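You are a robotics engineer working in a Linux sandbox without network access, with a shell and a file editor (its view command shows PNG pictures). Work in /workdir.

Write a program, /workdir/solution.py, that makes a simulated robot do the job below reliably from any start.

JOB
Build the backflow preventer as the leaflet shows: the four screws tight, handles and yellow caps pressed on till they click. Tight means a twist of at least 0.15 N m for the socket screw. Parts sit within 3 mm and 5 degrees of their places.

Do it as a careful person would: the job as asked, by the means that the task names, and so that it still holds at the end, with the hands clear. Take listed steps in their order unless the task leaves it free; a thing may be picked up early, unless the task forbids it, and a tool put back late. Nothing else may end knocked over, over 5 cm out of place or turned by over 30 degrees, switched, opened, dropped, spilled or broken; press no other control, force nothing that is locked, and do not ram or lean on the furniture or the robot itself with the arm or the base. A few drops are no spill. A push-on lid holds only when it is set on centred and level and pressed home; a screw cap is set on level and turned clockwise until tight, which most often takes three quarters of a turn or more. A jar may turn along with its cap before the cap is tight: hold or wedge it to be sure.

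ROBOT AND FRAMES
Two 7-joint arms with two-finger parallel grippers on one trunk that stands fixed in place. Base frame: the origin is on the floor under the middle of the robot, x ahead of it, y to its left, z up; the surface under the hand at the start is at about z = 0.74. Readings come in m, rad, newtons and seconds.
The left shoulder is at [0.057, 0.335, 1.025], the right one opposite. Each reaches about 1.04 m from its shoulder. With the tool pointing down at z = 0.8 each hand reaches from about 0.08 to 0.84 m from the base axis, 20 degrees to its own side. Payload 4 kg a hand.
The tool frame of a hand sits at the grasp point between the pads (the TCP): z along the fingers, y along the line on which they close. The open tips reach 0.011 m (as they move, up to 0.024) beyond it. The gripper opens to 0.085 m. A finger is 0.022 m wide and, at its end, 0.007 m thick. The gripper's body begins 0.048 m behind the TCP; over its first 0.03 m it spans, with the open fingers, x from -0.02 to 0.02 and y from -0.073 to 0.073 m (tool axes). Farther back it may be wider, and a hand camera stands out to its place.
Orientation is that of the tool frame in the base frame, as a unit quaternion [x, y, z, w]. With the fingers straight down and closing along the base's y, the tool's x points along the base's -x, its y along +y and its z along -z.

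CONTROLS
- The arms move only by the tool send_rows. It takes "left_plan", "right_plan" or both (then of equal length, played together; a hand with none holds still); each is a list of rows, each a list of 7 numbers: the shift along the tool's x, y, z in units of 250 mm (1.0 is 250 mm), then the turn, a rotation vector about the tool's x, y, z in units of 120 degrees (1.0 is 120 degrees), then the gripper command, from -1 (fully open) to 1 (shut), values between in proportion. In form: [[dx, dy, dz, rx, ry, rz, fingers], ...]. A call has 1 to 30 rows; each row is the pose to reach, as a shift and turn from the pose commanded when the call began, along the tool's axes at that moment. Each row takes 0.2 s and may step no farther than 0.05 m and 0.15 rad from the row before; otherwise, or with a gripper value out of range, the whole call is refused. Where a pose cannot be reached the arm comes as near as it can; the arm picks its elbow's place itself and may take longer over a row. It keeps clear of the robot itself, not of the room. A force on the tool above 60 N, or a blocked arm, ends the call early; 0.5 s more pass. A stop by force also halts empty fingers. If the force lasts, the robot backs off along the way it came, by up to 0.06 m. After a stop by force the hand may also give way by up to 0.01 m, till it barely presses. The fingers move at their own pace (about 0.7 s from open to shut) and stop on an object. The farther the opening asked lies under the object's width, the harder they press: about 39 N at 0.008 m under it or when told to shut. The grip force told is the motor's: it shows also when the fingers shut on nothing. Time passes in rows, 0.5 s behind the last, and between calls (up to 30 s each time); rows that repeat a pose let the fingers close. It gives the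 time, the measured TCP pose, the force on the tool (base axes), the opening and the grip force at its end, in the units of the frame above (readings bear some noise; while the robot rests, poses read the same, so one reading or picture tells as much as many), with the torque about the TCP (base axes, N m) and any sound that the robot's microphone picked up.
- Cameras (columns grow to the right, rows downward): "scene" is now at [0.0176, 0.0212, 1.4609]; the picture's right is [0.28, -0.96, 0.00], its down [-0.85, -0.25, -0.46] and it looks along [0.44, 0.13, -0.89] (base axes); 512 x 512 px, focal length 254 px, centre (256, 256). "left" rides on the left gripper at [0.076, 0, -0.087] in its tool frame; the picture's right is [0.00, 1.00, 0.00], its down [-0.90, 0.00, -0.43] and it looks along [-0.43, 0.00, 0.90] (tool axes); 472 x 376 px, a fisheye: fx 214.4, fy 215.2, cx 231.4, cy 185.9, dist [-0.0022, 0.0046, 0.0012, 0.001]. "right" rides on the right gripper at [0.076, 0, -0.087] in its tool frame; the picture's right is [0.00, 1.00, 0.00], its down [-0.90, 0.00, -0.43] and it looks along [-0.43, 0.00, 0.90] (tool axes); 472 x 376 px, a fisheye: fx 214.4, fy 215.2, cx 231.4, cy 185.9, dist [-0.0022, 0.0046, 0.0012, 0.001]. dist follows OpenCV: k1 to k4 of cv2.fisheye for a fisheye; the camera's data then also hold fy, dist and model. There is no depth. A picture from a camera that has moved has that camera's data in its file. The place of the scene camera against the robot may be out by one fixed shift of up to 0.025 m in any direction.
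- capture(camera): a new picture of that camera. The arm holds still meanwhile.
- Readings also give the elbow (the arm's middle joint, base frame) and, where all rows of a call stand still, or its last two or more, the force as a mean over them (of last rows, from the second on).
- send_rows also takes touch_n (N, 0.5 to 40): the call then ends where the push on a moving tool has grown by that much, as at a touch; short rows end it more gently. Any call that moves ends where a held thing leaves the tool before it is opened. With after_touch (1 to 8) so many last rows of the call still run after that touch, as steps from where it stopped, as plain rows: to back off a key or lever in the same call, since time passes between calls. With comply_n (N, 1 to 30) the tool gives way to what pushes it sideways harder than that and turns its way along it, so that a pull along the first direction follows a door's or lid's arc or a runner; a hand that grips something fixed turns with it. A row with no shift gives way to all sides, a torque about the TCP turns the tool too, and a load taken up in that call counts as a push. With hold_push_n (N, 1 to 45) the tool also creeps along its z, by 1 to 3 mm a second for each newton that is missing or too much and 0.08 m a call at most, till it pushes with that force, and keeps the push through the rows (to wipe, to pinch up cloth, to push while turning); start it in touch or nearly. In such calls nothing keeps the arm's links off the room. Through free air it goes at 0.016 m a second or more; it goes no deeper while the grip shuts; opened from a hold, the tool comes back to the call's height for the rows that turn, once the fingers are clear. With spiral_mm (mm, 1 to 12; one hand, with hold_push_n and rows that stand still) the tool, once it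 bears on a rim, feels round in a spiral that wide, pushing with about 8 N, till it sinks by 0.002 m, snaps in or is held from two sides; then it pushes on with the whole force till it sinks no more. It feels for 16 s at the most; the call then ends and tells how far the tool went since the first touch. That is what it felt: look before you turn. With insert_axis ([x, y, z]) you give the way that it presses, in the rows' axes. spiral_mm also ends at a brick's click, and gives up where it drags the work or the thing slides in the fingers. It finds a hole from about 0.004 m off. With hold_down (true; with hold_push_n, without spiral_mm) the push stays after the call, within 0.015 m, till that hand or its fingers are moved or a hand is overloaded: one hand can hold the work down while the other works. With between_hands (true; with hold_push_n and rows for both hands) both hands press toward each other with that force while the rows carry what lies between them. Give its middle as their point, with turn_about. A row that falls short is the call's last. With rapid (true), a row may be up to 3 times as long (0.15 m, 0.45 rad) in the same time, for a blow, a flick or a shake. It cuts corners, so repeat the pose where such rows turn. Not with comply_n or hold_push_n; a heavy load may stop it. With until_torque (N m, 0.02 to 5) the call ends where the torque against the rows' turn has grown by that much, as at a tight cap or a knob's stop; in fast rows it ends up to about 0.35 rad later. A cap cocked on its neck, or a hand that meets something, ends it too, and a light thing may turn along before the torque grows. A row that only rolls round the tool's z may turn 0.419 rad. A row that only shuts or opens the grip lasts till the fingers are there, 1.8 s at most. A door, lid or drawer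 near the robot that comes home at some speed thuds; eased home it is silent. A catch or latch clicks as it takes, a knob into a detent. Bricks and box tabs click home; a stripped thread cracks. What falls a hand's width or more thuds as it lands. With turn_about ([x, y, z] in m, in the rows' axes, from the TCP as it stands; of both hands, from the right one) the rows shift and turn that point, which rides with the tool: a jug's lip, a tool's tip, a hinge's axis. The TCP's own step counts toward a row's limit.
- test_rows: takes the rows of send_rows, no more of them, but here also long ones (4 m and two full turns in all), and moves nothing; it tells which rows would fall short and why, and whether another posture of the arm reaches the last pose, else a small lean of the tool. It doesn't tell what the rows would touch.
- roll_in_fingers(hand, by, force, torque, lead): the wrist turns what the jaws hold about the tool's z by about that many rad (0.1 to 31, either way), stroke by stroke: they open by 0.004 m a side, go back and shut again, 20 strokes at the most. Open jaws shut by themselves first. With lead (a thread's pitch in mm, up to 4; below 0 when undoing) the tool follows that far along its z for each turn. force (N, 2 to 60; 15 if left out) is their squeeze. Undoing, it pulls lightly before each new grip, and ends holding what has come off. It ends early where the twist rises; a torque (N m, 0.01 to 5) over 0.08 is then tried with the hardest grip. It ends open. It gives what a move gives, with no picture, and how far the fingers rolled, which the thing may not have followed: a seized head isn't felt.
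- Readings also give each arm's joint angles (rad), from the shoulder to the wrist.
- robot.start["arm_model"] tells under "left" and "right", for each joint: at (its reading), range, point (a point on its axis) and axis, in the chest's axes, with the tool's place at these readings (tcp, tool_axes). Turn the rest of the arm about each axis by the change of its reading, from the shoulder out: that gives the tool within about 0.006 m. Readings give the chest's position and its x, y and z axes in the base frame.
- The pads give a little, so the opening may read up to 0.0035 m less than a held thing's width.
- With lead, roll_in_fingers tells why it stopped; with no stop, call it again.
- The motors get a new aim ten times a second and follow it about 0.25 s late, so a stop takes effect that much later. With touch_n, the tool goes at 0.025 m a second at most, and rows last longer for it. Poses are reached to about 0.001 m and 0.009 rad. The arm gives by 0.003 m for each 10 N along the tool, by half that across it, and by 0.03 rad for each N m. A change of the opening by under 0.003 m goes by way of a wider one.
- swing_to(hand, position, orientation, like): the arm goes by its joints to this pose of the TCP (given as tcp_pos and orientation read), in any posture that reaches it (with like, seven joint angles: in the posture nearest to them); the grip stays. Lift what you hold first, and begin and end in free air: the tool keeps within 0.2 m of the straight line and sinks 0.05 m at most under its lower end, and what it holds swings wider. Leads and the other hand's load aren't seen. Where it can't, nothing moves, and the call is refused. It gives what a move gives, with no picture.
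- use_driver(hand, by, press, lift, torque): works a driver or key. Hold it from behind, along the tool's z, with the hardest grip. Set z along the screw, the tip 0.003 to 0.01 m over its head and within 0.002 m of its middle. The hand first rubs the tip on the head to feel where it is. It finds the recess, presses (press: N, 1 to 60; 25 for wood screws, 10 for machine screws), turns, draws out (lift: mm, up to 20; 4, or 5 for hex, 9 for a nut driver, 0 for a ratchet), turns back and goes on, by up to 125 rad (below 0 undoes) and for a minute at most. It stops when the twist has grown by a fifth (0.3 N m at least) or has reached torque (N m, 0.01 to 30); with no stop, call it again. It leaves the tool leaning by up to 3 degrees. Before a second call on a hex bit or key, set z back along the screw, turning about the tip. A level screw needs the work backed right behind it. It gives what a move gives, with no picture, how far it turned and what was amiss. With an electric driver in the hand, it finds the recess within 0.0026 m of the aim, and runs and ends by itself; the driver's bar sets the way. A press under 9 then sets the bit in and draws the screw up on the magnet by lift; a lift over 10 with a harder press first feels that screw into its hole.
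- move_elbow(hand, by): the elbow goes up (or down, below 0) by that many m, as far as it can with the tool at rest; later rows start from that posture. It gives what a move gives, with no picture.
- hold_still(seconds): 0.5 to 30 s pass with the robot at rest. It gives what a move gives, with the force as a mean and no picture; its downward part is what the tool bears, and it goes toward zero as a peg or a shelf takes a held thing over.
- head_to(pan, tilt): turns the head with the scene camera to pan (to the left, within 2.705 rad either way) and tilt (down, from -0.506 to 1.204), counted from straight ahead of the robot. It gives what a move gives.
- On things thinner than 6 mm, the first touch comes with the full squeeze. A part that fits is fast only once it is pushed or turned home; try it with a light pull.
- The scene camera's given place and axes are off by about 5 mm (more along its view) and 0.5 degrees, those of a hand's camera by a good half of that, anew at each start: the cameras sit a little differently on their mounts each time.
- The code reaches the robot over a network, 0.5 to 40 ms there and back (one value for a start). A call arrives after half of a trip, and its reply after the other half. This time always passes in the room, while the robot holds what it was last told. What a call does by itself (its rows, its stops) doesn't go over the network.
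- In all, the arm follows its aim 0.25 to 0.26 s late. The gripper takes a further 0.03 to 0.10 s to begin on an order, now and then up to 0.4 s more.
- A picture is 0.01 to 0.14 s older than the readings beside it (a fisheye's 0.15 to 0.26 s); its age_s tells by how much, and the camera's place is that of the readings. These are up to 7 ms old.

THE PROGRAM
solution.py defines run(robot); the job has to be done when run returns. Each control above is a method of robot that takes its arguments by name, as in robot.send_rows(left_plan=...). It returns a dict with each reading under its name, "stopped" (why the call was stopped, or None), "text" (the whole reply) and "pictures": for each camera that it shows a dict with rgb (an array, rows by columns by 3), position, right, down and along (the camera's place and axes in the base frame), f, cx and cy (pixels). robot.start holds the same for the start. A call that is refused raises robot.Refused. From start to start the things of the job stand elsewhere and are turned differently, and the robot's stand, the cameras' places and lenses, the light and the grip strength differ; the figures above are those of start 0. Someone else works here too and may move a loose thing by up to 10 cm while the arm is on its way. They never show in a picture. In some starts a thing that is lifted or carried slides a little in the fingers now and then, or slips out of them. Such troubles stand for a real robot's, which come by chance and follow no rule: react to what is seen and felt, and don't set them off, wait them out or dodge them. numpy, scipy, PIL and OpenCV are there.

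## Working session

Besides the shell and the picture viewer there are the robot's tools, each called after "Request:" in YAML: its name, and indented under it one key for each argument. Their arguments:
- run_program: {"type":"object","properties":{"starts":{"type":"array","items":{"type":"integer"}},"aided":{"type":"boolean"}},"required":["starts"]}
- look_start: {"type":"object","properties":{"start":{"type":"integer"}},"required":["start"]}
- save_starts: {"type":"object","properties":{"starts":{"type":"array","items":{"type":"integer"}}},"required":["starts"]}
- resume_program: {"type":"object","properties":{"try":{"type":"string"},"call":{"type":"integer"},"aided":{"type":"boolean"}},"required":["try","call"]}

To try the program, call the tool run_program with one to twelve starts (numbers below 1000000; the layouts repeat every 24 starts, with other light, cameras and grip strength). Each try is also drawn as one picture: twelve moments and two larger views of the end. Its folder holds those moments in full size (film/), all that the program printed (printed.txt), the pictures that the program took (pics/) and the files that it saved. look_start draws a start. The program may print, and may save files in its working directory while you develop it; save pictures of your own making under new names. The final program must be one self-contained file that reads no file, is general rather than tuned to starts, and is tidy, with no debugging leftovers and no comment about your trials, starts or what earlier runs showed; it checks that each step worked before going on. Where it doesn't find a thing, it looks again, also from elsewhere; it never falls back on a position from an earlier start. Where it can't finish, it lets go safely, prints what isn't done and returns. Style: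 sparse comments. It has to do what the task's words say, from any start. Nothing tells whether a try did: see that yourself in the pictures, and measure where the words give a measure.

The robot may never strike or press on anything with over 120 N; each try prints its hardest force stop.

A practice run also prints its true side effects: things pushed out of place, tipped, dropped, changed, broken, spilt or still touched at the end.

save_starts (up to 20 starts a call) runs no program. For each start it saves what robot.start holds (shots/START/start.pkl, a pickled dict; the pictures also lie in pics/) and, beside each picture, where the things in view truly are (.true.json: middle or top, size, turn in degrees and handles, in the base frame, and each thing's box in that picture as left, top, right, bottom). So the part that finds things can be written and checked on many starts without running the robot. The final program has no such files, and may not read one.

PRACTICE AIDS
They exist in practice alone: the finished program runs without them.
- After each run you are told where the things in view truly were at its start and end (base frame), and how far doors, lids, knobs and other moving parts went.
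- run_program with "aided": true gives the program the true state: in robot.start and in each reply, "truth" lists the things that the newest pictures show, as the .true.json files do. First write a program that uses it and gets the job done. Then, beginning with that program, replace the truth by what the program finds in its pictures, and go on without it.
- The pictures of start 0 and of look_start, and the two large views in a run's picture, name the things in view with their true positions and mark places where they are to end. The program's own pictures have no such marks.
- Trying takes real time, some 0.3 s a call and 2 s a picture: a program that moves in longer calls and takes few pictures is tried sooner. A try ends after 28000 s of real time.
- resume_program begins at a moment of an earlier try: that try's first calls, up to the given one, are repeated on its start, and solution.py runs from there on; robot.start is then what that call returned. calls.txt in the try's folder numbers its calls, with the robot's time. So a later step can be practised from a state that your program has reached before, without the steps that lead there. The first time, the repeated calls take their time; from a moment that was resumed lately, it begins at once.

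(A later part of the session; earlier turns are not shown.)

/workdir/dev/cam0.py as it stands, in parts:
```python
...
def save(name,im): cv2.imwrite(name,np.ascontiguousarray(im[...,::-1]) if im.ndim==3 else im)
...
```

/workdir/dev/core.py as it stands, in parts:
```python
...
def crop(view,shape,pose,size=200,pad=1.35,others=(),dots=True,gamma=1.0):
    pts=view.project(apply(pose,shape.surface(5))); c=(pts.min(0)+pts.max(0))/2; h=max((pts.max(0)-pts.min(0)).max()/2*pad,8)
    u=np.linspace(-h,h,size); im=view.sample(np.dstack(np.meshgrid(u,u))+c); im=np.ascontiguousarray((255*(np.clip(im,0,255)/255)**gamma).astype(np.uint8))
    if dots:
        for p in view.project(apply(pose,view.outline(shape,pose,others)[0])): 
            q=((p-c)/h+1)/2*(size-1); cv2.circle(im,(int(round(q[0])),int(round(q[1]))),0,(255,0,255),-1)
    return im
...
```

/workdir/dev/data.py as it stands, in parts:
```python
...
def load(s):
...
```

Request:
run_program:
  starts: [107,108,109,110,111,112,113,114,115,116]

```text
start 107: the program ran to its end; ended at 1422 s after 675 calls; force stops 0; side effects: none; picture: runs/037_start107/film.png
truly, at the start (base frame, m): check seat middle [0.447, 0.153, 0.75], turned 171.0 degrees; check poppet middle [0.65, 0.245, 0.756], turned -117.0 degrees; check seat middle [0.446, -0.06, 0.75], turned -87.0 degrees; check poppet middle [0.606, 0.065, 0.756], turned 36.0 degrees; cover gasket middle [0.575, 0.369, 0.759], turned -93.0 degrees; domed cover middle [0.467, 0.335, 0.756], turned -107.0 degrees; socket screw middle [0.643, 0.197, 0.756], turned -17.0 degrees; socket screw middle [0.556, 0.065, 0.756], turned 95.0 degrees; socket screw middle [0.627, -0.033, 0.756], turned -163.0 degrees; socket screw middle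 [0.686, -0.12, 0.756], turned 109.0 degrees; wing handle middle [0.523, 0.145, 0.749], turned -95.0 degrees; wing handle middle [0.504, -0.183, 0.749], turned 173.0 degrees; test cap middle [0.453, 0.033, 0.748], turned -136.0 degrees; test cap middle [0.453, 0.1, 0.748], turned 64.0 degrees; test cap middle [0.519, 0.073, 0.748], turned 169.0 degrees; gasket rest middle [0.575, 0.369, 0.749], turned -93.0 degrees
truly, at the end (base frame, m): cover gasket middle [0.695, 0.141, 0.801], turned 90.0 degrees; domed cover middle [0.694, 0.14, 0.819], turned 90.0 degrees; socket screw middle [0.677, 0.082, 0.808], turned -172.0 degrees; socket screw middle [0.677, 0.198, 0.808], turned 154.0 degrees; wing handle middle [0.695, 0.27, 0.807], turned -90.0 degrees; wing handle middle [0.695, 0.01, 0.807], turned 90.0 degrees; test cap middle [0.645, 0.14, 0.805], turned -107.0 degrees; test cap middle [0.695, 0.05, 0.805], turned 5.0 degrees; green drip tube middle [0.513, -0.368, 0.744]; blue plug middle [0.612, -0.436, 0.747], turned -90.0 degrees; gasket rest middle [0.575, 0.369, 0.749], turned -93.0 degrees; rubber patch middle [0.485, -0.845, 0.748], turned -90.0 degrees; green plug middle [0.612, -0.392, 0.747], turned -90.0 degrees; green plug middle [0.612, -0.344, 0.747], turned -90.0 degrees; red drip tube middle [0.512, -0.276, 0.744]; tee hex key middle [0.75, 0.398, 0.808], turned -15.0 degrees

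start 108: the program ran to its end; ended at 1400 s after 616 calls; force stops 0; side effects: none; picture: runs/037_start108/film.png
truly, at the start (base frame, m): check seat middle [0.697, 0.148, 0.75], turned -41.0 degrees; check poppet middle [0.529, 0.211, 0.756], turned -100.0 degrees; check seat middle [0.412, -0.18, 0.75], turned 176.0 degrees; check poppet middle [0.563, 0.033, 0.756], turned 71.0 degrees; cover gasket middle [0.547, 0.336, 0.759], turned -94.0 degrees; domed cover middle [0.425, 0.29, 0.756], turned -90.0 degrees; socket screw middle [0.388, 0.065, 0.756], turned -152.0 degrees; socket screw middle [0.439, -0.003, 0.756], turned -146.0 degrees; socket screw middle [0.382, -0.074, 0.756], turned -43.0 degrees; socket screw middle [0.385, -0.005, 0.756], turned -11.0 degrees; wing handle middle [0.464, 0.107, 0.749], turned -115.0 degrees; wing handle middle [0.541, 0.145, 0.749], turned -123.0 degrees; test cap middle [0.465, -0.044, 0.748], turned 0.0 degrees; test cap middle [0.484, 0.227, 0.748], turned 88.0 degrees; test cap middle [0.606, -0.023, 0.748], turned 136.0 degrees; tee hex key middle [0.683, 0.347, 0.808], turned 21.0 degrees
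truly, at the end (base frame, m): cover gasket middle [0.646, 0.09, 0.801], turned 90.0 degrees; domed cover middle [0.645, 0.09, 0.819], turned -90.0 degrees; socket screw middle [0.663, 0.032, 0.808], turned -144.0 degrees; socket screw middle [0.627, 0.032, 0.808], turned 178.0 degrees; socket screw middle [0.627, 0.148, 0.808], turned -35.0 degrees; socket screw middle [0.663, 0.148, 0.808], turned 85.0 degrees; wing handle middle [0.645, -0.04, 0.807], turned -90.0 degrees; wing handle middle [0.645, 0.22, 0.807], turned 89.0 degrees; test cap middle [0.645, 0.18, 0.805], turned -47.0 degrees; test cap middle [0.645, 0.0, 0.805], turned 16.0 degrees; test cap middle [0.595, 0.09, 0.805], turned 143.0 degrees; green drip tube middle [0.462, -0.418, 0.744]; blue plug middle [0.562, -0.486, 0.747], turned -90.0 degrees; green plug middle [0.561, -0.442, 0.747], turned -90.0 degrees; green plug middle [0.561, -0.394, 0.747], turned -90.0 degrees; red drip tube middle [0.462, -0.326, 0.744]

start 109: the program ran to its end; ended at 1236 s after 600 calls; force stops 0; side effects: none; picture: runs/037_start109/film.png
truly, at the start (base frame, m): check seat middle [0.392, -0.123, 0.75], turned -107.0 degrees; check poppet middle [0.417, 0.044, 0.756], turned 163.0 degrees; check seat middle [0.491, 0.033, 0.75], turned 77.0 degrees; check poppet middle [0.364, 0.079, 0.756], turned -90.0 degrees; cover gasket middle [0.51, 0.278, 0.759], turned -91.0 degrees; domed cover middle [0.376, 0.271, 0.756], turned -95.0 degrees; socket screw middle [0.458, 0.176, 0.756], turned 156.0 degrees; socket screw middle [0.512, 0.143, 0.756], turned 19.0 degrees; socket screw middle [0.5, 0.095, 0.756], turned 132.0 degrees; socket screw middle [0.467, -0.024, 0.756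], turned 23.0 degrees; wing handle middle [0.563, -0.185, 0.749], turned 15.0 degrees; wing handle middle [0.415, 0.125, 0.749], turned -90.0 degrees; test cap middle [0.347, -0.054, 0.748], turned 162.0 degrees; test cap middle [0.403, -0.031, 0.748], turned -159.0 degrees; test cap middle [0.434, -0.205, 0.748], turned -143.0 degrees; tee hex key middle [0.637, 0.302, 0.808], turned 2.0 degrees
truly, at the end (base frame, m): cover gasket middle [0.595, 0.04, 0.801], turned -90.0 degrees; domed cover middle [0.595, 0.041, 0.819], turned -90.0 degrees; socket screw middle [0.577, -0.018, 0.808], turned 137.0 degrees; socket screw middle [0.613, -0.018, 0.808], turned 71.0 degrees; socket screw middle [0.577, 0.098, 0.808], turned 57.0 degrees; wing handle middle [0.595, -0.09, 0.807], turned 90.0 degrees; wing handle middle [0.595, 0.17, 0.807], turned -90.0 degrees; test cap middle [0.595, -0.05, 0.805], turned 127.0 degrees; test cap middle [0.545, 0.04, 0.805], turned -109.0 degrees; test cap middle [0.595, 0.13, 0.805], turned 142.0 degrees; blue plug middle [0.512, -0.536, 0.747], turned -90.0 degrees; green drip tube middle [0.413, -0.468, 0.744]; green plug middle [0.512, -0.492, 0.747], turned -90.0 degrees; green plug middle [0.512, -0.444, 0.747], turned -90.0 degrees; red drip tube middle [0.413, -0.376, 0.744]; red plug middle [0.512, -0.4, 0.747], turned -90.0 degrees

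start 110: the program ran to its end; ended at 1837 s after 779 calls; force stops 0; side effects: none; picture: runs/037_start110/film.png
truly, at the start (base frame, m): check seat middle [0.33, -0.229, 0.75], turned -175.0 degrees; check poppet middle [0.634, -0.095, 0.756], turned -23.0 degrees; check seat middle [0.552, -0.048, 0.75], turned 42.0 degrees; check poppet middle [0.352, -0.092, 0.756], turned 69.0 degrees; cover gasket middle [0.434, 0.142, 0.759], turned -125.0 degrees; domed cover middle [0.412, 0.02, 0.756], turned -5.0 degrees; socket screw middle [0.354, -0.18, 0.756], turned 108.0 degrees; socket screw middle [0.425, -0.043, 0.756], turned -53.0 degrees; socket screw middle [0.526, -0.16, 0.756], turned -113.0 degrees; socket screw middle [0.542, 0.05, 0.756], turned 107.0 degrees; wing handle middle [0.548, 0.093, 0.749], turned 154.0 degrees; wing handle middle [0.549, -0.261, 0.749], turned -4.0 degrees; test cap middle [0.313, 0.138, 0.748], turned -123.0 degrees; test cap middle [0.397, -0.25, 0.748], turned 149.0 degrees; test cap middle [0.502, -0.061, 0.748], turned -64.0 degrees; tee hex key middle [0.6, 0.224, 0.808], turned 9.0 degrees
truly, at the end (base frame, m): cover gasket middle [0.594, -0.01, 0.801], turned -90.0 degrees; domed cover middle [0.595, -0.009, 0.819], turned -90.0 degrees; socket screw middle [0.613, -0.068, 0.808], turned 132.0 degrees; socket screw middle [0.613, 0.048, 0.808], turned -61.0 degrees; socket screw middle [0.577, -0.068, 0.808], turned -88.0 degrees; socket screw middle [0.577, 0.048, 0.808], turned -39.0 degrees; wing handle middle [0.595, 0.12, 0.807], turned -90.0 degrees; wing handle middle [0.595, -0.14, 0.807], turned 91.0 degrees; test cap middle [0.595, -0.1, 0.805], turned -164.0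 degrees; test cap middle [0.545, -0.01, 0.805], turned -101.0 degrees; green drip tube middle [0.413, -0.518, 0.744]; blue plug middle [0.512, -0.586, 0.747], turned -90.0 degrees; green plug middle [0.512, -0.542, 0.747], turned -90.0 degrees; green plug middle [0.512, -0.494, 0.747], turned -90.0 degrees; red drip tube middle [0.413, -0.426, 0.744]; red plug middle [0.512, -0.45, 0.747], turned -90.0 degrees

start 111: the program ran to its end; ended at 1321 s after 615 calls; force stops 0; side effects: none; picture: runs/037_start111/film.png
truly, at the start (base frame, m): check seat middle [0.347, -0.128, 0.75], turned 134.0 degrees; check poppet middle [0.281, -0.17, 0.756], turned 14.0 degrees; check seat middle [0.327, -0.067, 0.75], turned 94.0 degrees; check poppet middle [0.376, 0.113, 0.756], turned 174.0 degrees; cover gasket middle [0.421, 0.225, 0.759], turned -120.0 degrees; domed cover middle [0.293, 0.152, 0.756], turned -92.0 degrees; socket screw middle [0.259, -0.093, 0.756], turned -50.0 degrees; socket screw middle [0.397, 0.046, 0.756], turned -141.0 degrees; socket screw middle [0.449, 0.084, 0.756], turned 58.0 degrees; socket screw middle [0.454, 0.012, 0.756], turned -83.0 degrees; wing handle middle [0.291, -0.232, 0.749], turned 84.0 degrees; wing handle middle [0.378, -0.265, 0.749], turned 79.0 degrees; test cap middle [0.41, -0.038, 0.748], turned 178.0 degrees; test cap middle [0.348, -0.187, 0.748], turned -53.0 degrees; test cap middle [0.292, 0.029, 0.748], turned 45.0 degrees; screw block middle [0.43, -0.195, 0.753], turned -90.0 degrees
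truly, at the end (base frame, m): cover gasket middle [0.545, -0.01, 0.801], turned -91.0 degrees; domed cover middle [0.545, -0.011, 0.819], turned -90.0 degrees; socket screw middle [0.563, -0.068, 0.808], turned -20.0 degrees; socket screw middle [0.527, 0.048, 0.808], turned 111.0 degrees; socket screw middle [0.527, -0.068, 0.808], turned -55.0 degrees; wing handle middle [0.545, -0.14, 0.807], turned 89.0 degrees; wing handle middle [0.545, 0.12, 0.807], turned 91.0 degrees; test cap middle [0.545, -0.1, 0.805], turned -97.0 degrees; test cap middle [0.495, -0.01, 0.805], turned 90.0 degrees; blue plug middle [0.462, -0.586, 0.747], turned -90.0 degrees; green plug middle [0.462, -0.542, 0.747], turned -90.0 degrees; green drip tube middle [0.363, -0.518, 0.744]; green plug middle [0.462, -0.494, 0.747], turned -90.0 degrees; red plug middle [0.462, -0.45, 0.747], turned -90.0 degrees; red drip tube middle [0.363, -0.426, 0.744]; red plug middle [0.462, -0.402, 0.747], turned -90.0 degrees

start 112: the program ran to its end; ended at 1498 s after 662 calls; force stops 0; side effects: none; picture: runs/037_start112/film.png
truly, at the start (base frame, m): check seat middle [0.374, 0.134, 0.75], turned 52.0 degrees; check poppet middle [0.677, 0.254, 0.756], turned 78.0 degrees; check seat middle [0.404, -0.125, 0.75], turned -179.0 degrees; check poppet middle [0.543, 0.108, 0.756], turned 13.0 degrees; cover gasket middle [0.503, 0.346, 0.759], turned -79.0 degrees; domed cover middle [0.403, 0.322, 0.756], turned -86.0 degrees; socket screw middle [0.59, -0.124, 0.756], turned -17.0 degrees; socket screw middle [0.525, 0.196, 0.756], turned -167.0 degrees; socket screw middle [0.542, 0.066, 0.756], turned -80.0 degrees; socket screw middle [0.39, 0.074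, 0.756], turned 27.0 degrees; wing handle middle [0.447, 0.044, 0.749], turned 36.0 degrees; wing handle middle [0.457, 0.19, 0.749], turned -71.0 degrees; test cap middle [0.591, 0.222, 0.748], turned -180.0 degrees; test cap middle [0.577, 0.056, 0.748], turned 125.0 degrees; test cap middle [0.455, 0.121, 0.748], turned -144.0 degrees; gasket rest middle [0.503, 0.346, 0.749], turned -79.0 degrees
truly, at the end (base frame, m): cover gasket middle [0.645, 0.141, 0.801], turned -90.0 degrees; domed cover middle [0.645, 0.14, 0.819], turned -90.0 degrees; socket screw middle [0.627, 0.082, 0.808], turned 54.0 degrees; socket screw middle [0.663, 0.082, 0.808], turned -180.0 degrees; socket screw middle [0.663, 0.198, 0.808], turned 35.0 degrees; socket screw middle [0.627, 0.198, 0.808], turned 46.0 degrees; wing handle middle [0.645, 0.01, 0.807], turned -90.0 degrees; wing handle middle [0.645, 0.27, 0.807], turned 91.0 degrees; test cap middle [0.645, 0.23, 0.805], turned 103.0 degrees; test cap middle [0.595, 0.14, 0.805], turned 125.0 degrees; test cap middle [0.645, 0.05, 0.805], turned 162.0 degrees; blue plug middle [0.562, -0.436, 0.747], turned -90.0 degrees; green drip tube middle [0.463, -0.368, 0.744]; green plug middle [0.562, -0.392, 0.747], turned -90.0 degrees; gasket rest middle [0.504, 0.346, 0.749], turned -80.0 degrees; rubber patch middle [0.435, -0.845, 0.748], turned -90.0 degrees

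start 113: the program ran to its end; ended at 1406 s after 586 calls; force stops 0; side effects: none; picture: runs/037_start113/film.png
truly, at the start (base frame, m): check seat middle [0.489, 0.301, 0.75], turned 66.0 degrees; check poppet middle [0.306, -0.073, 0.756], turned 73.0 degrees; check seat middle [0.366, -0.105, 0.75], turned 67.0 degrees; check poppet middle [0.488, -0.076, 0.756], turned 178.0 degrees; cover gasket middle [0.417, 0.235, 0.759], turned -92.0 degrees; domed cover middle [0.297, 0.297, 0.756], turned 134.0 degrees; socket screw middle [0.302, 0.042, 0.756], turned 114.0 degrees; socket screw middle [0.406, 0.133, 0.756], turned 49.0 degrees; socket screw middle [0.365, -0.162, 0.756], turned 75.0 degrees; socket screw middle [0.306, -0.283, 0.756], turned -178.0 degrees; wing handle middle [0.387, 0.03, 0.749], turned 3.0 degrees; wing handle middle [0.483, 0.087, 0.749], turned -30.0 degrees; test cap middle [0.416, 0.07, 0.748], turned -143.0 degrees; test cap middle [0.553, -0.18, 0.748], turned -66.0 degrees; test cap middle [0.342, 0.188, 0.748], turned 132.0 degrees; yellow plug middle [0.461, -0.21, 0.747], turned -90.0 degrees
truly, at the end (base frame, m): cover gasket middle [0.545, 0.09, 0.801], turned -90.0 degrees; domed cover middle [0.544, 0.09, 0.819], turned 90.0 degrees; socket screw middle [0.527, 0.032, 0.808], turned 48.0 degrees; socket screw middle [0.563, 0.032, 0.808], turned 167.0 degrees; wing handle middle [0.545, -0.04, 0.807], turned -90.0 degrees; wing handle middle [0.545, 0.22, 0.807], turned -90.0 degrees; test cap middle [0.495, 0.09, 0.805], turned -20.0 degrees; test cap middle [0.545, 0.0, 0.805], turned 162.0 degrees; blue plug middle [0.462, -0.486, 0.747], turned -90.0 degrees; green plug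 middle [0.461, -0.442, 0.747], turned -90.0 degrees; green drip tube middle [0.362, -0.418, 0.744]; green plug middle [0.461, -0.394, 0.747], turned -90.0 degrees; tee hex key middle [0.578, 0.35, 0.808], turned 11.0 degrees; red plug middle [0.461, -0.35, 0.747], turned -90.0 degrees; red drip tube middle [0.362, -0.326, 0.744]; key block middle [0.578, 0.35, 0.761], turned 11.0 degrees

start 114: the program ran to its end; ended at 1455 s after 664 calls; force stops 0; side effects: none; picture: runs/037_start114/film.png
truly, at the start (base frame, m): check seat middle [0.383, 0.033, 0.75], turned -178.0 degrees; check poppet middle [0.644, 0.179, 0.756], turned 149.0 degrees; check seat middle [0.39, -0.048, 0.75], turned -48.0 degrees; check poppet middle [0.539, -0.015, 0.756], turned -63.0 degrees; cover gasket middle [0.503, 0.309, 0.759], turned -81.0 degrees; domed cover middle [0.376, 0.283, 0.756], turned -102.0 degrees; socket screw middle [0.419, 0.082, 0.756], turned 57.0 degrees; socket screw middle [0.334, -0.081, 0.756], turned 39.0 degrees; socket screw middle [0.659, 0.107, 0.756], turned -53.0 degrees; socket screw middle [0.456, 0.164, 0.756], turned 92.0 degrees; wing handle middle [0.534, 0.046, 0.749], turned -135.0 degrees; wing handle middle [0.35, 0.153, 0.749], turned 87.0 degrees; test cap middle [0.528, 0.103, 0.748], turned -44.0 degrees; test cap middle [0.576, -0.149, 0.748], turned -2.0 degrees; test cap middle [0.406, -0.147, 0.748], turned -41.0 degrees; tee hex key middle [0.613, 0.313, 0.808], turned -11.0 degrees
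truly, at the end (base frame, m): cover gasket middle [0.595, 0.091, 0.801], turned -89.0 degrees; domed cover middle [0.595, 0.09, 0.819], turned -90.0 degrees; socket screw middle [0.613, 0.032, 0.808], turned 115.0 degrees; socket screw middle [0.577, 0.148, 0.808], turned 72.0 degrees; socket screw middle [0.577, 0.032, 0.808], turned 110.0 degrees; wing handle middle [0.595, 0.22, 0.807], turned 90.0 degrees; wing handle middle [0.595, -0.04, 0.807], turned 91.0 degrees; test cap middle [0.595, 0.0, 0.805], turned -48.0 degrees; test cap middle [0.545, 0.09, 0.805], turned 95.0 degrees; blue plug middle [0.512, -0.486, 0.747], turned -90.0 degrees; green drip tube middle [0.413, -0.418, 0.744]; green plug middle [0.512, -0.442, 0.747], turned -90.0 degrees; green plug middle [0.512, -0.394, 0.747], turned -90.0 degrees; red plug middle [0.512, -0.35, 0.747], turned -90.0 degrees; red drip tube middle [0.413, -0.326, 0.744]; tee hex key middle [0.613, 0.313, 0.808], turned -11.0 degrees

start 115: the program ran to its end; ended at 1266 s after 572 calls; force stops 0; side effects: none; picture: runs/037_start115/film.png
truly, at the start (base frame, m): check seat middle [0.336, -0.201, 0.75], turned 83.0 degrees; check poppet middle [0.543, 0.16, 0.756], turned 6.0 degrees; check seat middle [0.389, -0.132, 0.75], turned 145.0 degrees; check poppet middle [0.476, -0.014, 0.756], turned 75.0 degrees; cover gasket middle [0.472, 0.253, 0.759], turned -91.0 degrees; domed cover middle [0.373, 0.249, 0.756], turned 109.0 degrees; socket screw middle [0.334, -0.093, 0.756], turned 137.0 degrees; socket screw middle [0.371, -0.062, 0.756], turned -21.0 degrees; socket screw middle [0.472, 0.049, 0.756], turned 76.0 degrees; socket screw middle [0.538, -0.16, 0.756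], turned -150.0 degrees; wing handle middle [0.381, 0.052, 0.749], turned -110.0 degrees; wing handle middle [0.396, -0.2, 0.749], turned 141.0 degrees; test cap middle [0.347, 0.11, 0.748], turned -77.0 degrees; test cap middle [0.492, 0.107, 0.748], turned -136.0 degrees; test cap middle [0.568, -0.024, 0.748], turned 91.0 degrees; red plug middle [0.511, -0.352, 0.747], turned -90.0 degrees
truly, at the end (base frame, m): cover gasket middle [0.594, 0.04, 0.801], turned -90.0 degrees; domed cover middle [0.595, 0.04, 0.819], turned 90.0 degrees; socket screw middle [0.334, -0.093, 0.756], turned 137.0 degrees; socket screw middle [0.561, 0.019, 0.757], turned -135.0 degrees; socket screw middle [0.472, 0.049, 0.756], turned 76.0 degrees; socket screw middle [0.538, -0.16, 0.756], turned -150.0 degrees; wing handle middle [0.381, 0.052, 0.749], turned -110.0 degrees; wing handle middle [0.396, -0.2, 0.749], turned 141.0 degrees; test cap middle [0.347, 0.11, 0.748], turned -77.0 degrees; test cap middle [0.492, 0.107, 0.748], turned -136.0 degrees; test cap middle [0.568, -0.024, 0.748], turned 91.0 degrees; blue plug middle [0.512, -0.536, 0.747], turned -90.0 degrees; green drip tube middle [0.412, -0.468, 0.744]; green plug middle [0.511, -0.492, 0.747], turned -90.0 degrees; green plug middle [0.511, -0.444, 0.747], turned -90.0 degrees; red drip tube middle [0.412, -0.376, 0.744]
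Not done: a screw was not found. Still to fit: screw, handle, cap. The screws are not tight.

start 116: the program ran to its end; ended at 1626 s after 737 calls; force stops 0; side effects: none; picture: runs/037_start116/film.png
truly, at the start (base frame, m): check seat middle [0.386, -0.063, 0.75], turned 75.0 degrees; check poppet middle [0.568, 0.159, 0.756], turned 100.0 degrees; check seat middle [0.346, 0.251, 0.75], turned -2.0 degrees; check poppet middle [0.444, -0.094, 0.756], turned -95.0 degrees; cover gasket middle [0.526, 0.293, 0.759], turned -89.0 degrees; domed cover middle [0.439, 0.312, 0.756], turned -98.0 degrees; socket screw middle [0.596, 0.03, 0.756], turned 107.0 degrees; socket screw middle [0.551, 0.102, 0.756], turned -81.0 degrees; socket screw middle [0.624, -0.181, 0.756], turned -28.0 degrees; socket screw middle [0.668, -0.115, 0.756], turned 163.0 degrees; wing handle middle [0.46, 0.073, 0.749], turned 63.0 degrees; wing handle middle [0.375, 0.068, 0.749], turned 69.0 degrees; test cap middle [0.643, -0.147, 0.748], turned 175.0 degrees; tee hex key middle [0.642, 0.308, 0.808], turned 8.0 degrees; gasket rest middle [0.526, 0.293, 0.749], turned -89.0 degrees; key block middle [0.642, 0.308, 0.761], turned 8.0 degrees
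truly, at the end (base frame, m): cover gasket middle [0.645, 0.09, 0.801], turned -90.0 degrees; domed cover middle [0.645, 0.09, 0.819], turned 90.0 degrees; socket screw middle [0.627, 0.148, 0.808], turned 64.0 degrees; socket screw middle [0.627, 0.032, 0.808], turned 16.0 degrees; socket screw middle [0.663, 0.032, 0.808], turned -49.0 degrees; wing handle middle [0.645, -0.04, 0.807], turned 90.0 degrees; wing handle middle [0.645, 0.22, 0.807], turned 91.0 degrees; test cap middle [0.645, 0.0, 0.805], turned -113.0 degrees; test cap middle [0.645, 0.18, 0.805], turned -125.0 degrees; test cap middle [0.595, 0.09, 0.805], turned -36.0 degrees; green drip tube middle [0.463, -0.418, 0.744]; blue plug middle [0.562, -0.486, 0.747], turned -90.0 degrees; green plug middle [0.562, -0.442, 0.747], turned -90.0 degrees; green plug middle [0.562, -0.394, 0.747], turned -90.0 degrees; red drip tube middle [0.463, -0.326, 0.744]; red plug middle [0.562, -0.35, 0.747], turned -90.0 degrees
```

```bash
cd /workdir; ls runs/037_start115 runs/037_start115/film; ls runs/037_start107/pics | tail -6; head -3 runs/037_start115/calls.txt | cut -c1-250; for s in 107 108 109 110 111 112 113 114 115 116; do echo "$s printed=[$(cat runs/037_start$s/printed.txt)] snaps=$(grep -ci snap runs/037_start$s/calls.txt) thud=$(grep -ci thud runs/037_start$s/calls.txt) left=$(grep -ci 'left the\|leaves\|slip' runs/037_start$s/calls.txt)"; done; cut -c1-120 runs/037_start115/calls.txt | sed -n 175,215p
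```

```text
runs/037_start115:
calls.txt
film
film.png
pics
printed.txt
solution.py

runs/037_start115/film:
00_0s.png
01_36s.png
02_75s.png
03_128s.png
04_189s.png
05_263s.png
06_386s.png
07_570s.png
08_795s.png
09_941s.png
10_1103s.png
11_1266s.png
656_left.json
656_left.png
682_left.json
682_left.png
709_left.json
709_left.png
1 1.4 s send_rows
2 9.3 s swing_to
3 10.7 s send_rows
107 printed=[] snaps=0 thud=0 left=0
108 printed=[] snaps=0 thud=0 left=0
109 printed=[] snaps=0 thud=0 left=0
110 printed=[] snaps=0 thud=0 left=0
111 printed=[] snaps=0 thud=0 left=0
112 printed=[] snaps=0 thud=0 left=0
113 printed=[] snaps=0 thud=0 left=0
114 printed=[] snaps=0 thud=0 left=0
115 printed=[Not done: a screw was not found. Still to fit: screw, handle, cap. The screws are not tight.] snaps=0 thud=0 left=0
116 printed=[] snaps=0 thud=0 left=0
175 327.6 s send_rows
176 328.7 s send_rows
177 330.7 s send_rows
178 331.6 s send_rows
179 334.3 s send_rows
180 335.2 s send_rows
181 336.2 s hold_still
182 337.2 s hold_still
183 337.9 s send_rows
184 341.9 s send_rows
185 344.8 s send_rows
186 344.8 s capture
187 346.8 s send_rows
188 346.8 s capture
189 348.9 s send_rows
190 348.9 s capture
191 350.7 s send_rows
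192 350.7 s capture
193 352.7 s send_rows
194 352.7 s capture
195 354.7 s send_rows
196 354.7 s capture
197 356.3 s send_rows
198 356.3 s capture
199 358.4 s send_rows
200 358.5 s capture
201 386.5 s send_rows
202 391.0 s send_rows
203 392.0 s send_rows
204 393.2 s move_elbow
205 394.4 s send_rows
206 394.4 s capture
207 397.1 s send_rows
208 398.2 s send_rows
209 398.3 s capture
210 401.0 s send_rows
211 402.1 s send_rows
212 402.1 s capture
213 404.9 s send_rows
214 406.0 s send_rows
215 406.1 s capture
```

View /workdir/runs/037_start115/film.png

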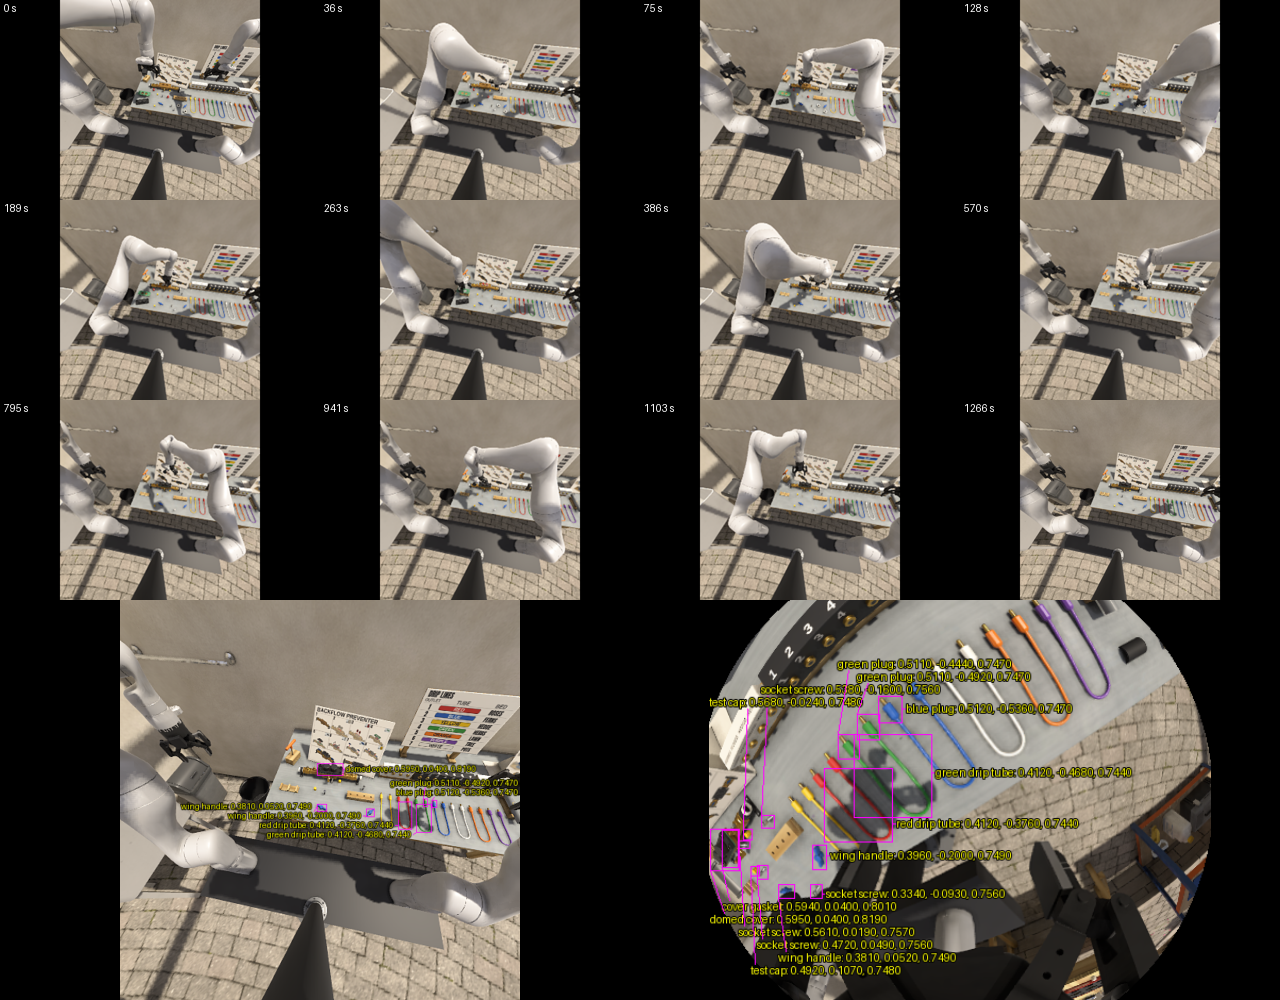

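```bash
cd /workdir; ls runs/037_start115/pics/*.png | sed 's/.*\///' | tr '\n' ' ' | cut -c1-1500; echo; cat runs/037_start115/pics/206_*.json | head -c 600; python3 - <<'E'
import glob, json, numpy as np
from PIL import Image, ImageDraw
def proj(c,p):
    d=np.array(p)-np.array(c['position']); x,y,z=d@c['right'],d@c['down'],d@c['along']
    r=np.hypot(x,y); t=np.arctan2(r,z)
    return c['cx']+c['f']*t*x/r, c['cy']+c.get('fy',c['f'])*t*y/r, np.linalg.norm(d)
fs=[f for f in sorted(glob.glob('runs/037_start115/pics/*.png')) if 'scene' not in f and int(f.split('/')[-1][:3])>=184]
tiles=[]
for f in fs:
    c=json.load(open(f[:-4]+'.json')); u,v,d=proj(c,[0.561,0.019,0.757])
    if d<0.2 and 40<u<430 and 40<v<340:
        im=Image.open(f).crop((int(u-50),int(v-50),int(u+50),int(v+50))).resize((300,300),Image.LANCZOS)
        ImageDraw.Draw(im).text((3,3),f.split('/')[-1],fill='yellow'); tiles.append(im)
tiles=tiles[:8]
W=Image.new('RGB',(1200,600))
for i,t in enumerate(tiles): W.paste(t,(i%4*300,i//4*300))
W.save('/tmp/lost115.png')
W=Image.new('RGB',(472*3,376*3))
for i,s in enumerate([107,108,109,110,111,112,113,114,116]):
    f=sorted(glob.glob(f'runs/037_start{s}/pics/*.png'))[-1]
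    im=Image.open(f).convert('RGB'); ImageDraw.Draw(im).text((3,3),f'{s} '+f.split('/')[-1],fill='yellow'); W.paste(im,(i%3*472,i//3*376))
W.save('/tmp/ends037.png')
E
```

```text
000_left.png 000_right.png 000_scene.png 007_scene.png 009_left.png 012_left.png 014_left.png 016_left.png 019_left.png 021_left.png 023_left.png 026_left.png 029_left.png 032_left.png 034_left.png 038_left.png 042_left.png 044_left.png 047_left.png 052_right.png 054_right.png 057_right.png 060_right.png 064_right.png 066_right.png 069_right.png 073_right.png 092_right.png 100_left.png 119_left.png 124_left.png 140_left.png 145_left.png 160_left.png 164_left.png 179_left.png 186_right.png 199_right.png 203_right.png 218_left.png 220_left.png 222_left.png 224_left.png 226_left.png 228_left.png 230_left.png 232_left.png 239_left.png 242_left.png 245_left.png 248_left.png 254_left.png 258_left.png 261_left.png 264_left.png 270_left.png 274_left.png 279_left.png 283_left.png 288_right.png 290_right.png 292_right.png 294_right.png 296_right.png 298_right.png 300_right.png 302_right.png 307_right.png 311_right.png 315_right.png 319_right.png 325_right.png 329_right.png 333_right.png 338_right.png 343_right.png 349_left.png 355_right.png 360_left.png 362_left.png 365_left.png 367_left.png 369_left.png 371_left.png 374_left.png 376_left.png 383_left.png 387_left.png 391_left.png 395_left.png 401_left.png 406_left.png 410_left.png 416_right.png 422_right.png 426_right.png 430_right.png 434_right.png 439_right.png 441_right.png 443_right.png 445_right.png 447_right.png 449_right.png 451_right.png 454_right.png 458_right.png 462_right.png 467_right.png 471_right.png 476_right.png 480_ri
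cat: 'runs/037_start115/pics/206_*.json': No such file or directory
```

View /tmp/lost115.png

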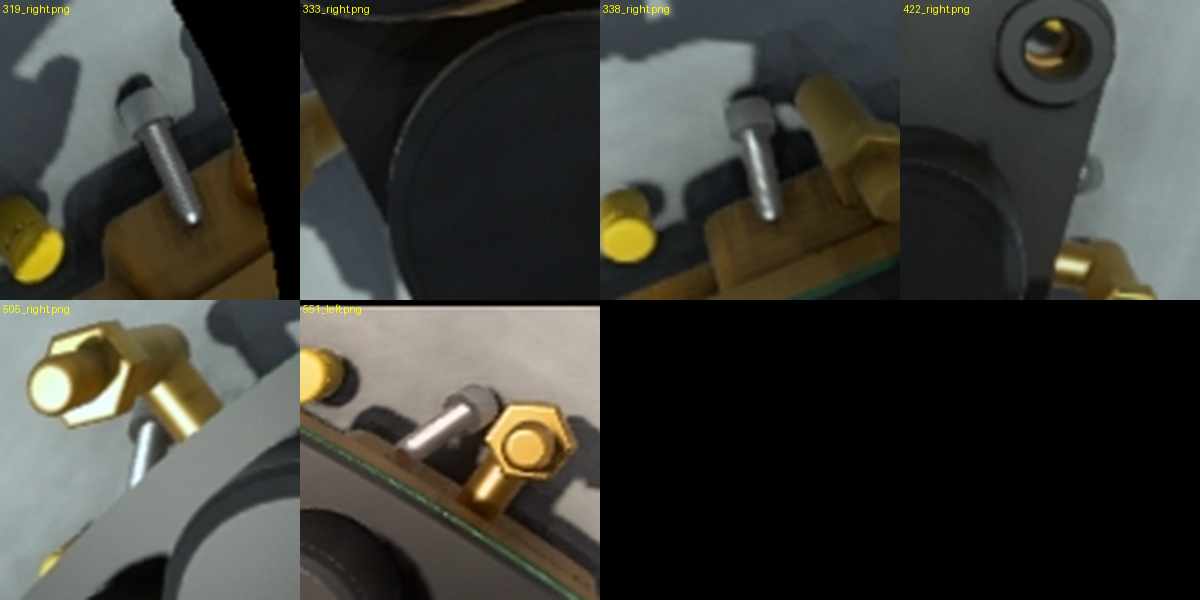

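View /tmp/ends037.png

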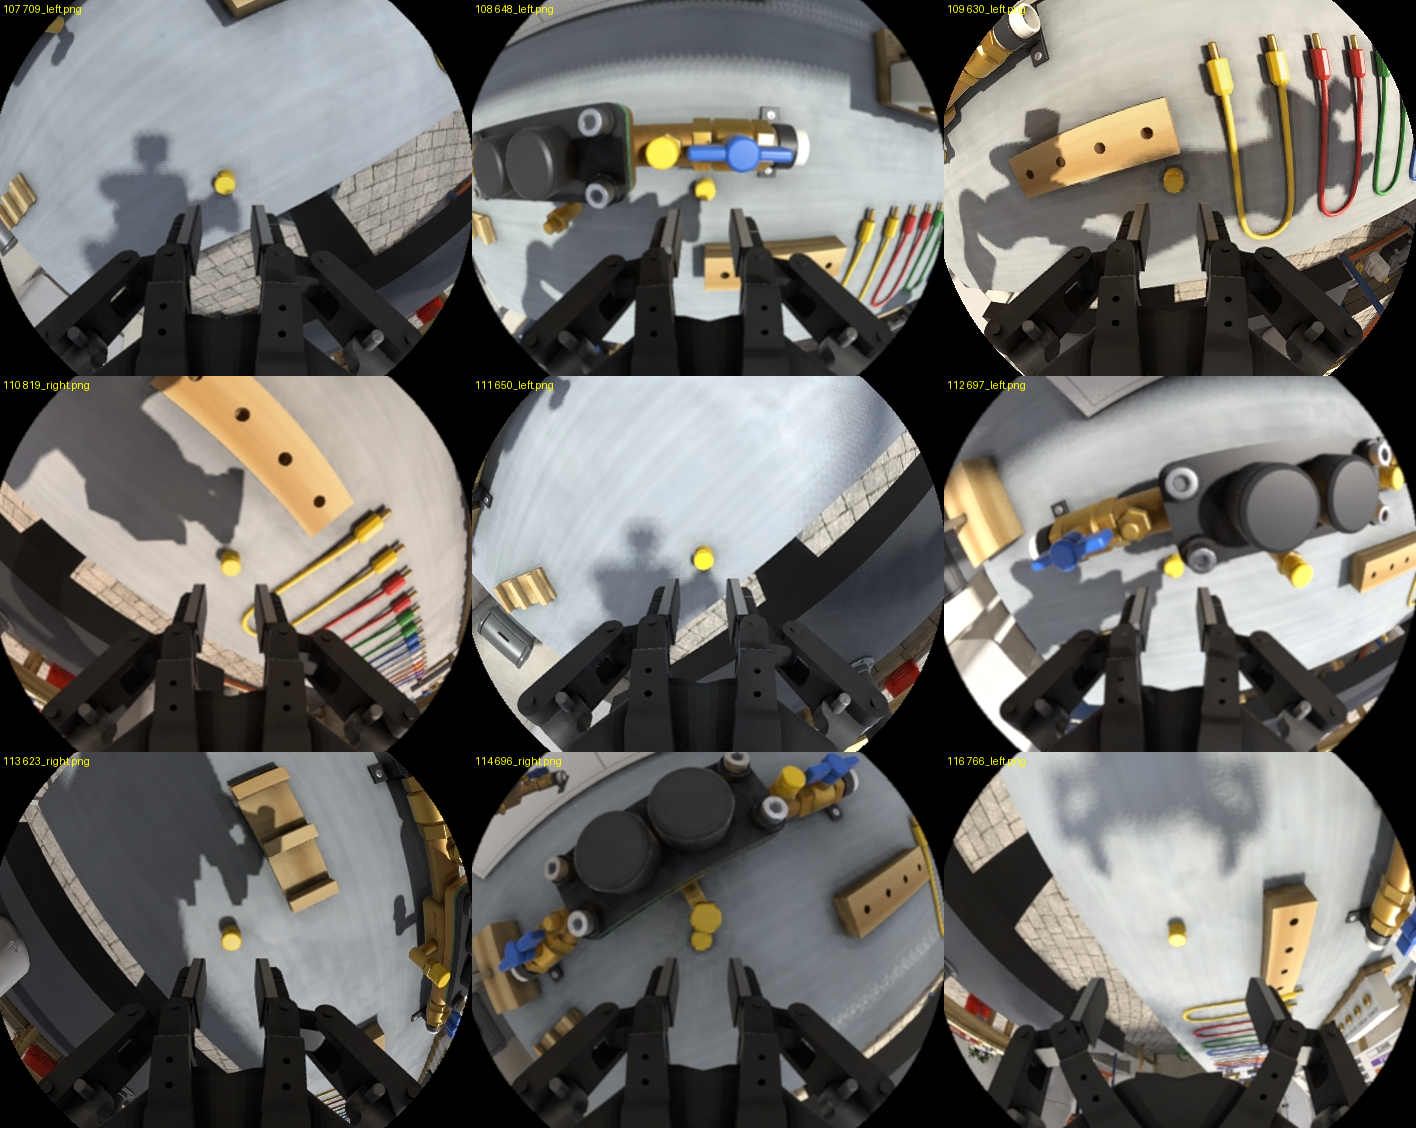

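```bash
cd /workdir; python3 - <<'E'
import glob, json, numpy as np
from PIL import Image, ImageDraw
B={107:(.695,.14),108:(.645,.09),109:(.595,.04),110:(.595,-.01),111:(.545,-.01),112:(.645,.14),113:(.545,.09),114:(.595,.09),116:(.645,.09)}
W=Image.new('RGB',(1620,1080))
for i,(s,b) in enumerate(B.items()):
    c=json.load(open(sorted(glob.glob(f'runs/037_start{s}/pics/*scene.json'))[-1]))
    im=Image.open(sorted(glob.glob(f'runs/037_start{s}/film/*.png'))[-1]).convert('RGB'); k=im.width/512
    def pr(p):
        d=np.array(p)-c['position']; z=d@c['along']; return k*(c['cx']+c['f']*(d@c['right'])/z), k*(c['cy']+c['f']*(d@c['down'])/z)
    u,v=map(int,pr([*b,.8])); w,h=int(60*k),int(40*k)
    t=im.crop((u-w,v-h,u+w,v+h)).resize((540,360),Image.LANCZOS); D=ImageDraw.Draw(t); D.text((3,3),str(s),fill='red')
    for p in ([b[0],b[1]+.09,.806],[b[0],b[1]-.09,.806],[b[0]-.05,b[1],.806]):
        a,e=pr(p); a=(a-u+w)*270/w; e=(e-v+h)*180/h; D.ellipse((a-24,e-24,a+24,e+24),outline='red')
    W.paste(t,(i%3*540,i//3*360))
W.save('/tmp/final037.png'); print(im.size)
W=Image.new('RGB',(472*3,376))
for i,n in enumerate(['199_right','203_right','226_left']): W.paste(Image.open(f'runs/037_start115/pics/{n}.png'),(i*472,0))
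W.save('/tmp/pick115.png')
E
sed -n 166,186p runs/037_start115/calls.txt | tr '\n' ';'; grep -n -B8 -A3 "slipped out" solution.py | head -50; grep -n -A16 "def let_go" solution.py; cmp solution.py runs/037_start107/solution.py && echo same; grep -n "#" solution.py | head -40
```

```text
(640, 400)
166 311.3 s hold_still;167 312.2 s send_rows;168 314.8 s send_rows;169 314.8 s capture;170 317.9 s send_rows;171 320.0 s send_rows;172 324.1 s send_rows;173 324.1 s capture;174 326.9 s send_rows;175 327.6 s send_rows;176 328.7 s send_rows;177 330.7 s send_rows;178 331.6 s send_rows;179 334.3 s send_rows;180 335.2 s send_rows;181 336.2 s hold_still;182 337.2 s hold_still;183 337.9 s send_rows;184 341.9 s send_rows;185 344.8 s send_rows;186 344.8 s capture;494-    def call(self, control, **arguments):
495-        try:
496-            self.read(control(**arguments))
497-        except self.robot.Refused as refusal:
498-            raise Failed(f"the robot refused a move: {refusal}") from None
499-        if self.load and (self.gap < self.load.width - 4.5 or "left the tool" in (self.stopped or "")):
500-            load, self.load = self.load, None
501-            self.fingers(load.width + 7)
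502:            raise Failed(f"the {load.part.kind.name} slipped out of the fingers")
503-
504-    def look(self):
505-        picture = self.robot.capture(camera=self.side)["pictures"][self.side]
2111:    def let_go(self):
2112-        """Puts back what the hand still holds, and lifts the hand clear."""
2113-        arm = self.arm
2114-        for _ in range(2):
2115-            with suppress(Failed):
2116-                arm.relax()
2117-                if arm.load and arm.load.part.kind is KEY:
2118-                    self.insert(arm.load.part.pose)
2119-                elif arm.load:
2120-                    self.set_down(arm.load.part.pose)
2121-        with suppress(Failed):
2122-            if arm.load:
2123-                arm.touch_down(shifted(arm.pose, -300 * UP), 5)
2124-                self.release()
2125-            self.rise()
2126-
2127-    def persist(self, step, *arguments, tries=3):
same
33:# ---------------------------------------------------------------- frames
88:# ---------------------------------------------------------------- shapes
240:# ---------------------------------------------------------------- pictures
413:# ---------------------------------------------------------------- arms
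471:    held: np.ndarray    # its pose in the hand
689:# ---------------------------------------------------------------- finding the bench
692:TABLE_EDGE = -300   # from the body
782:# ---------------------------------------------------------------- finding the parts
827:    pose: np.ndarray    # of the tool, on the upright part
878:    spots: list         # where its colour shows
879:    level: float        # height of its clearest rim
881:    places: list = ()   # on the body
882:    home: float = 0.0   # height of its foot there
883:    entry: float = 0.0  # lift at which it meets its counterpart
884:    hover: float = 0.0  # lift at which it is clear of the body
885:    rest: float = 0.0   # height of its foot on the bench
886:    falls: list = ()    # other ways to rest: tilt, and height of the clearest edges
887:    props: list = ()    # likewise, ways to lean on something
888:    patches: list = ()  # where it can be gripped then
889:    leans: list = ()    # poses on an edge or in the air from which it settles upright
1025:    weight: float = 0.0     # how many edges it explains, and how sharply
1254:# ---------------------------------------------------------------- planning
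1457:# ---------------------------------------------------------------- the bench
1766:# ---------------------------------------------------------------- the job
1785:    # -- moving about
1836:    # -- looking
1958:    # -- one part
2149:    # -- screws
```

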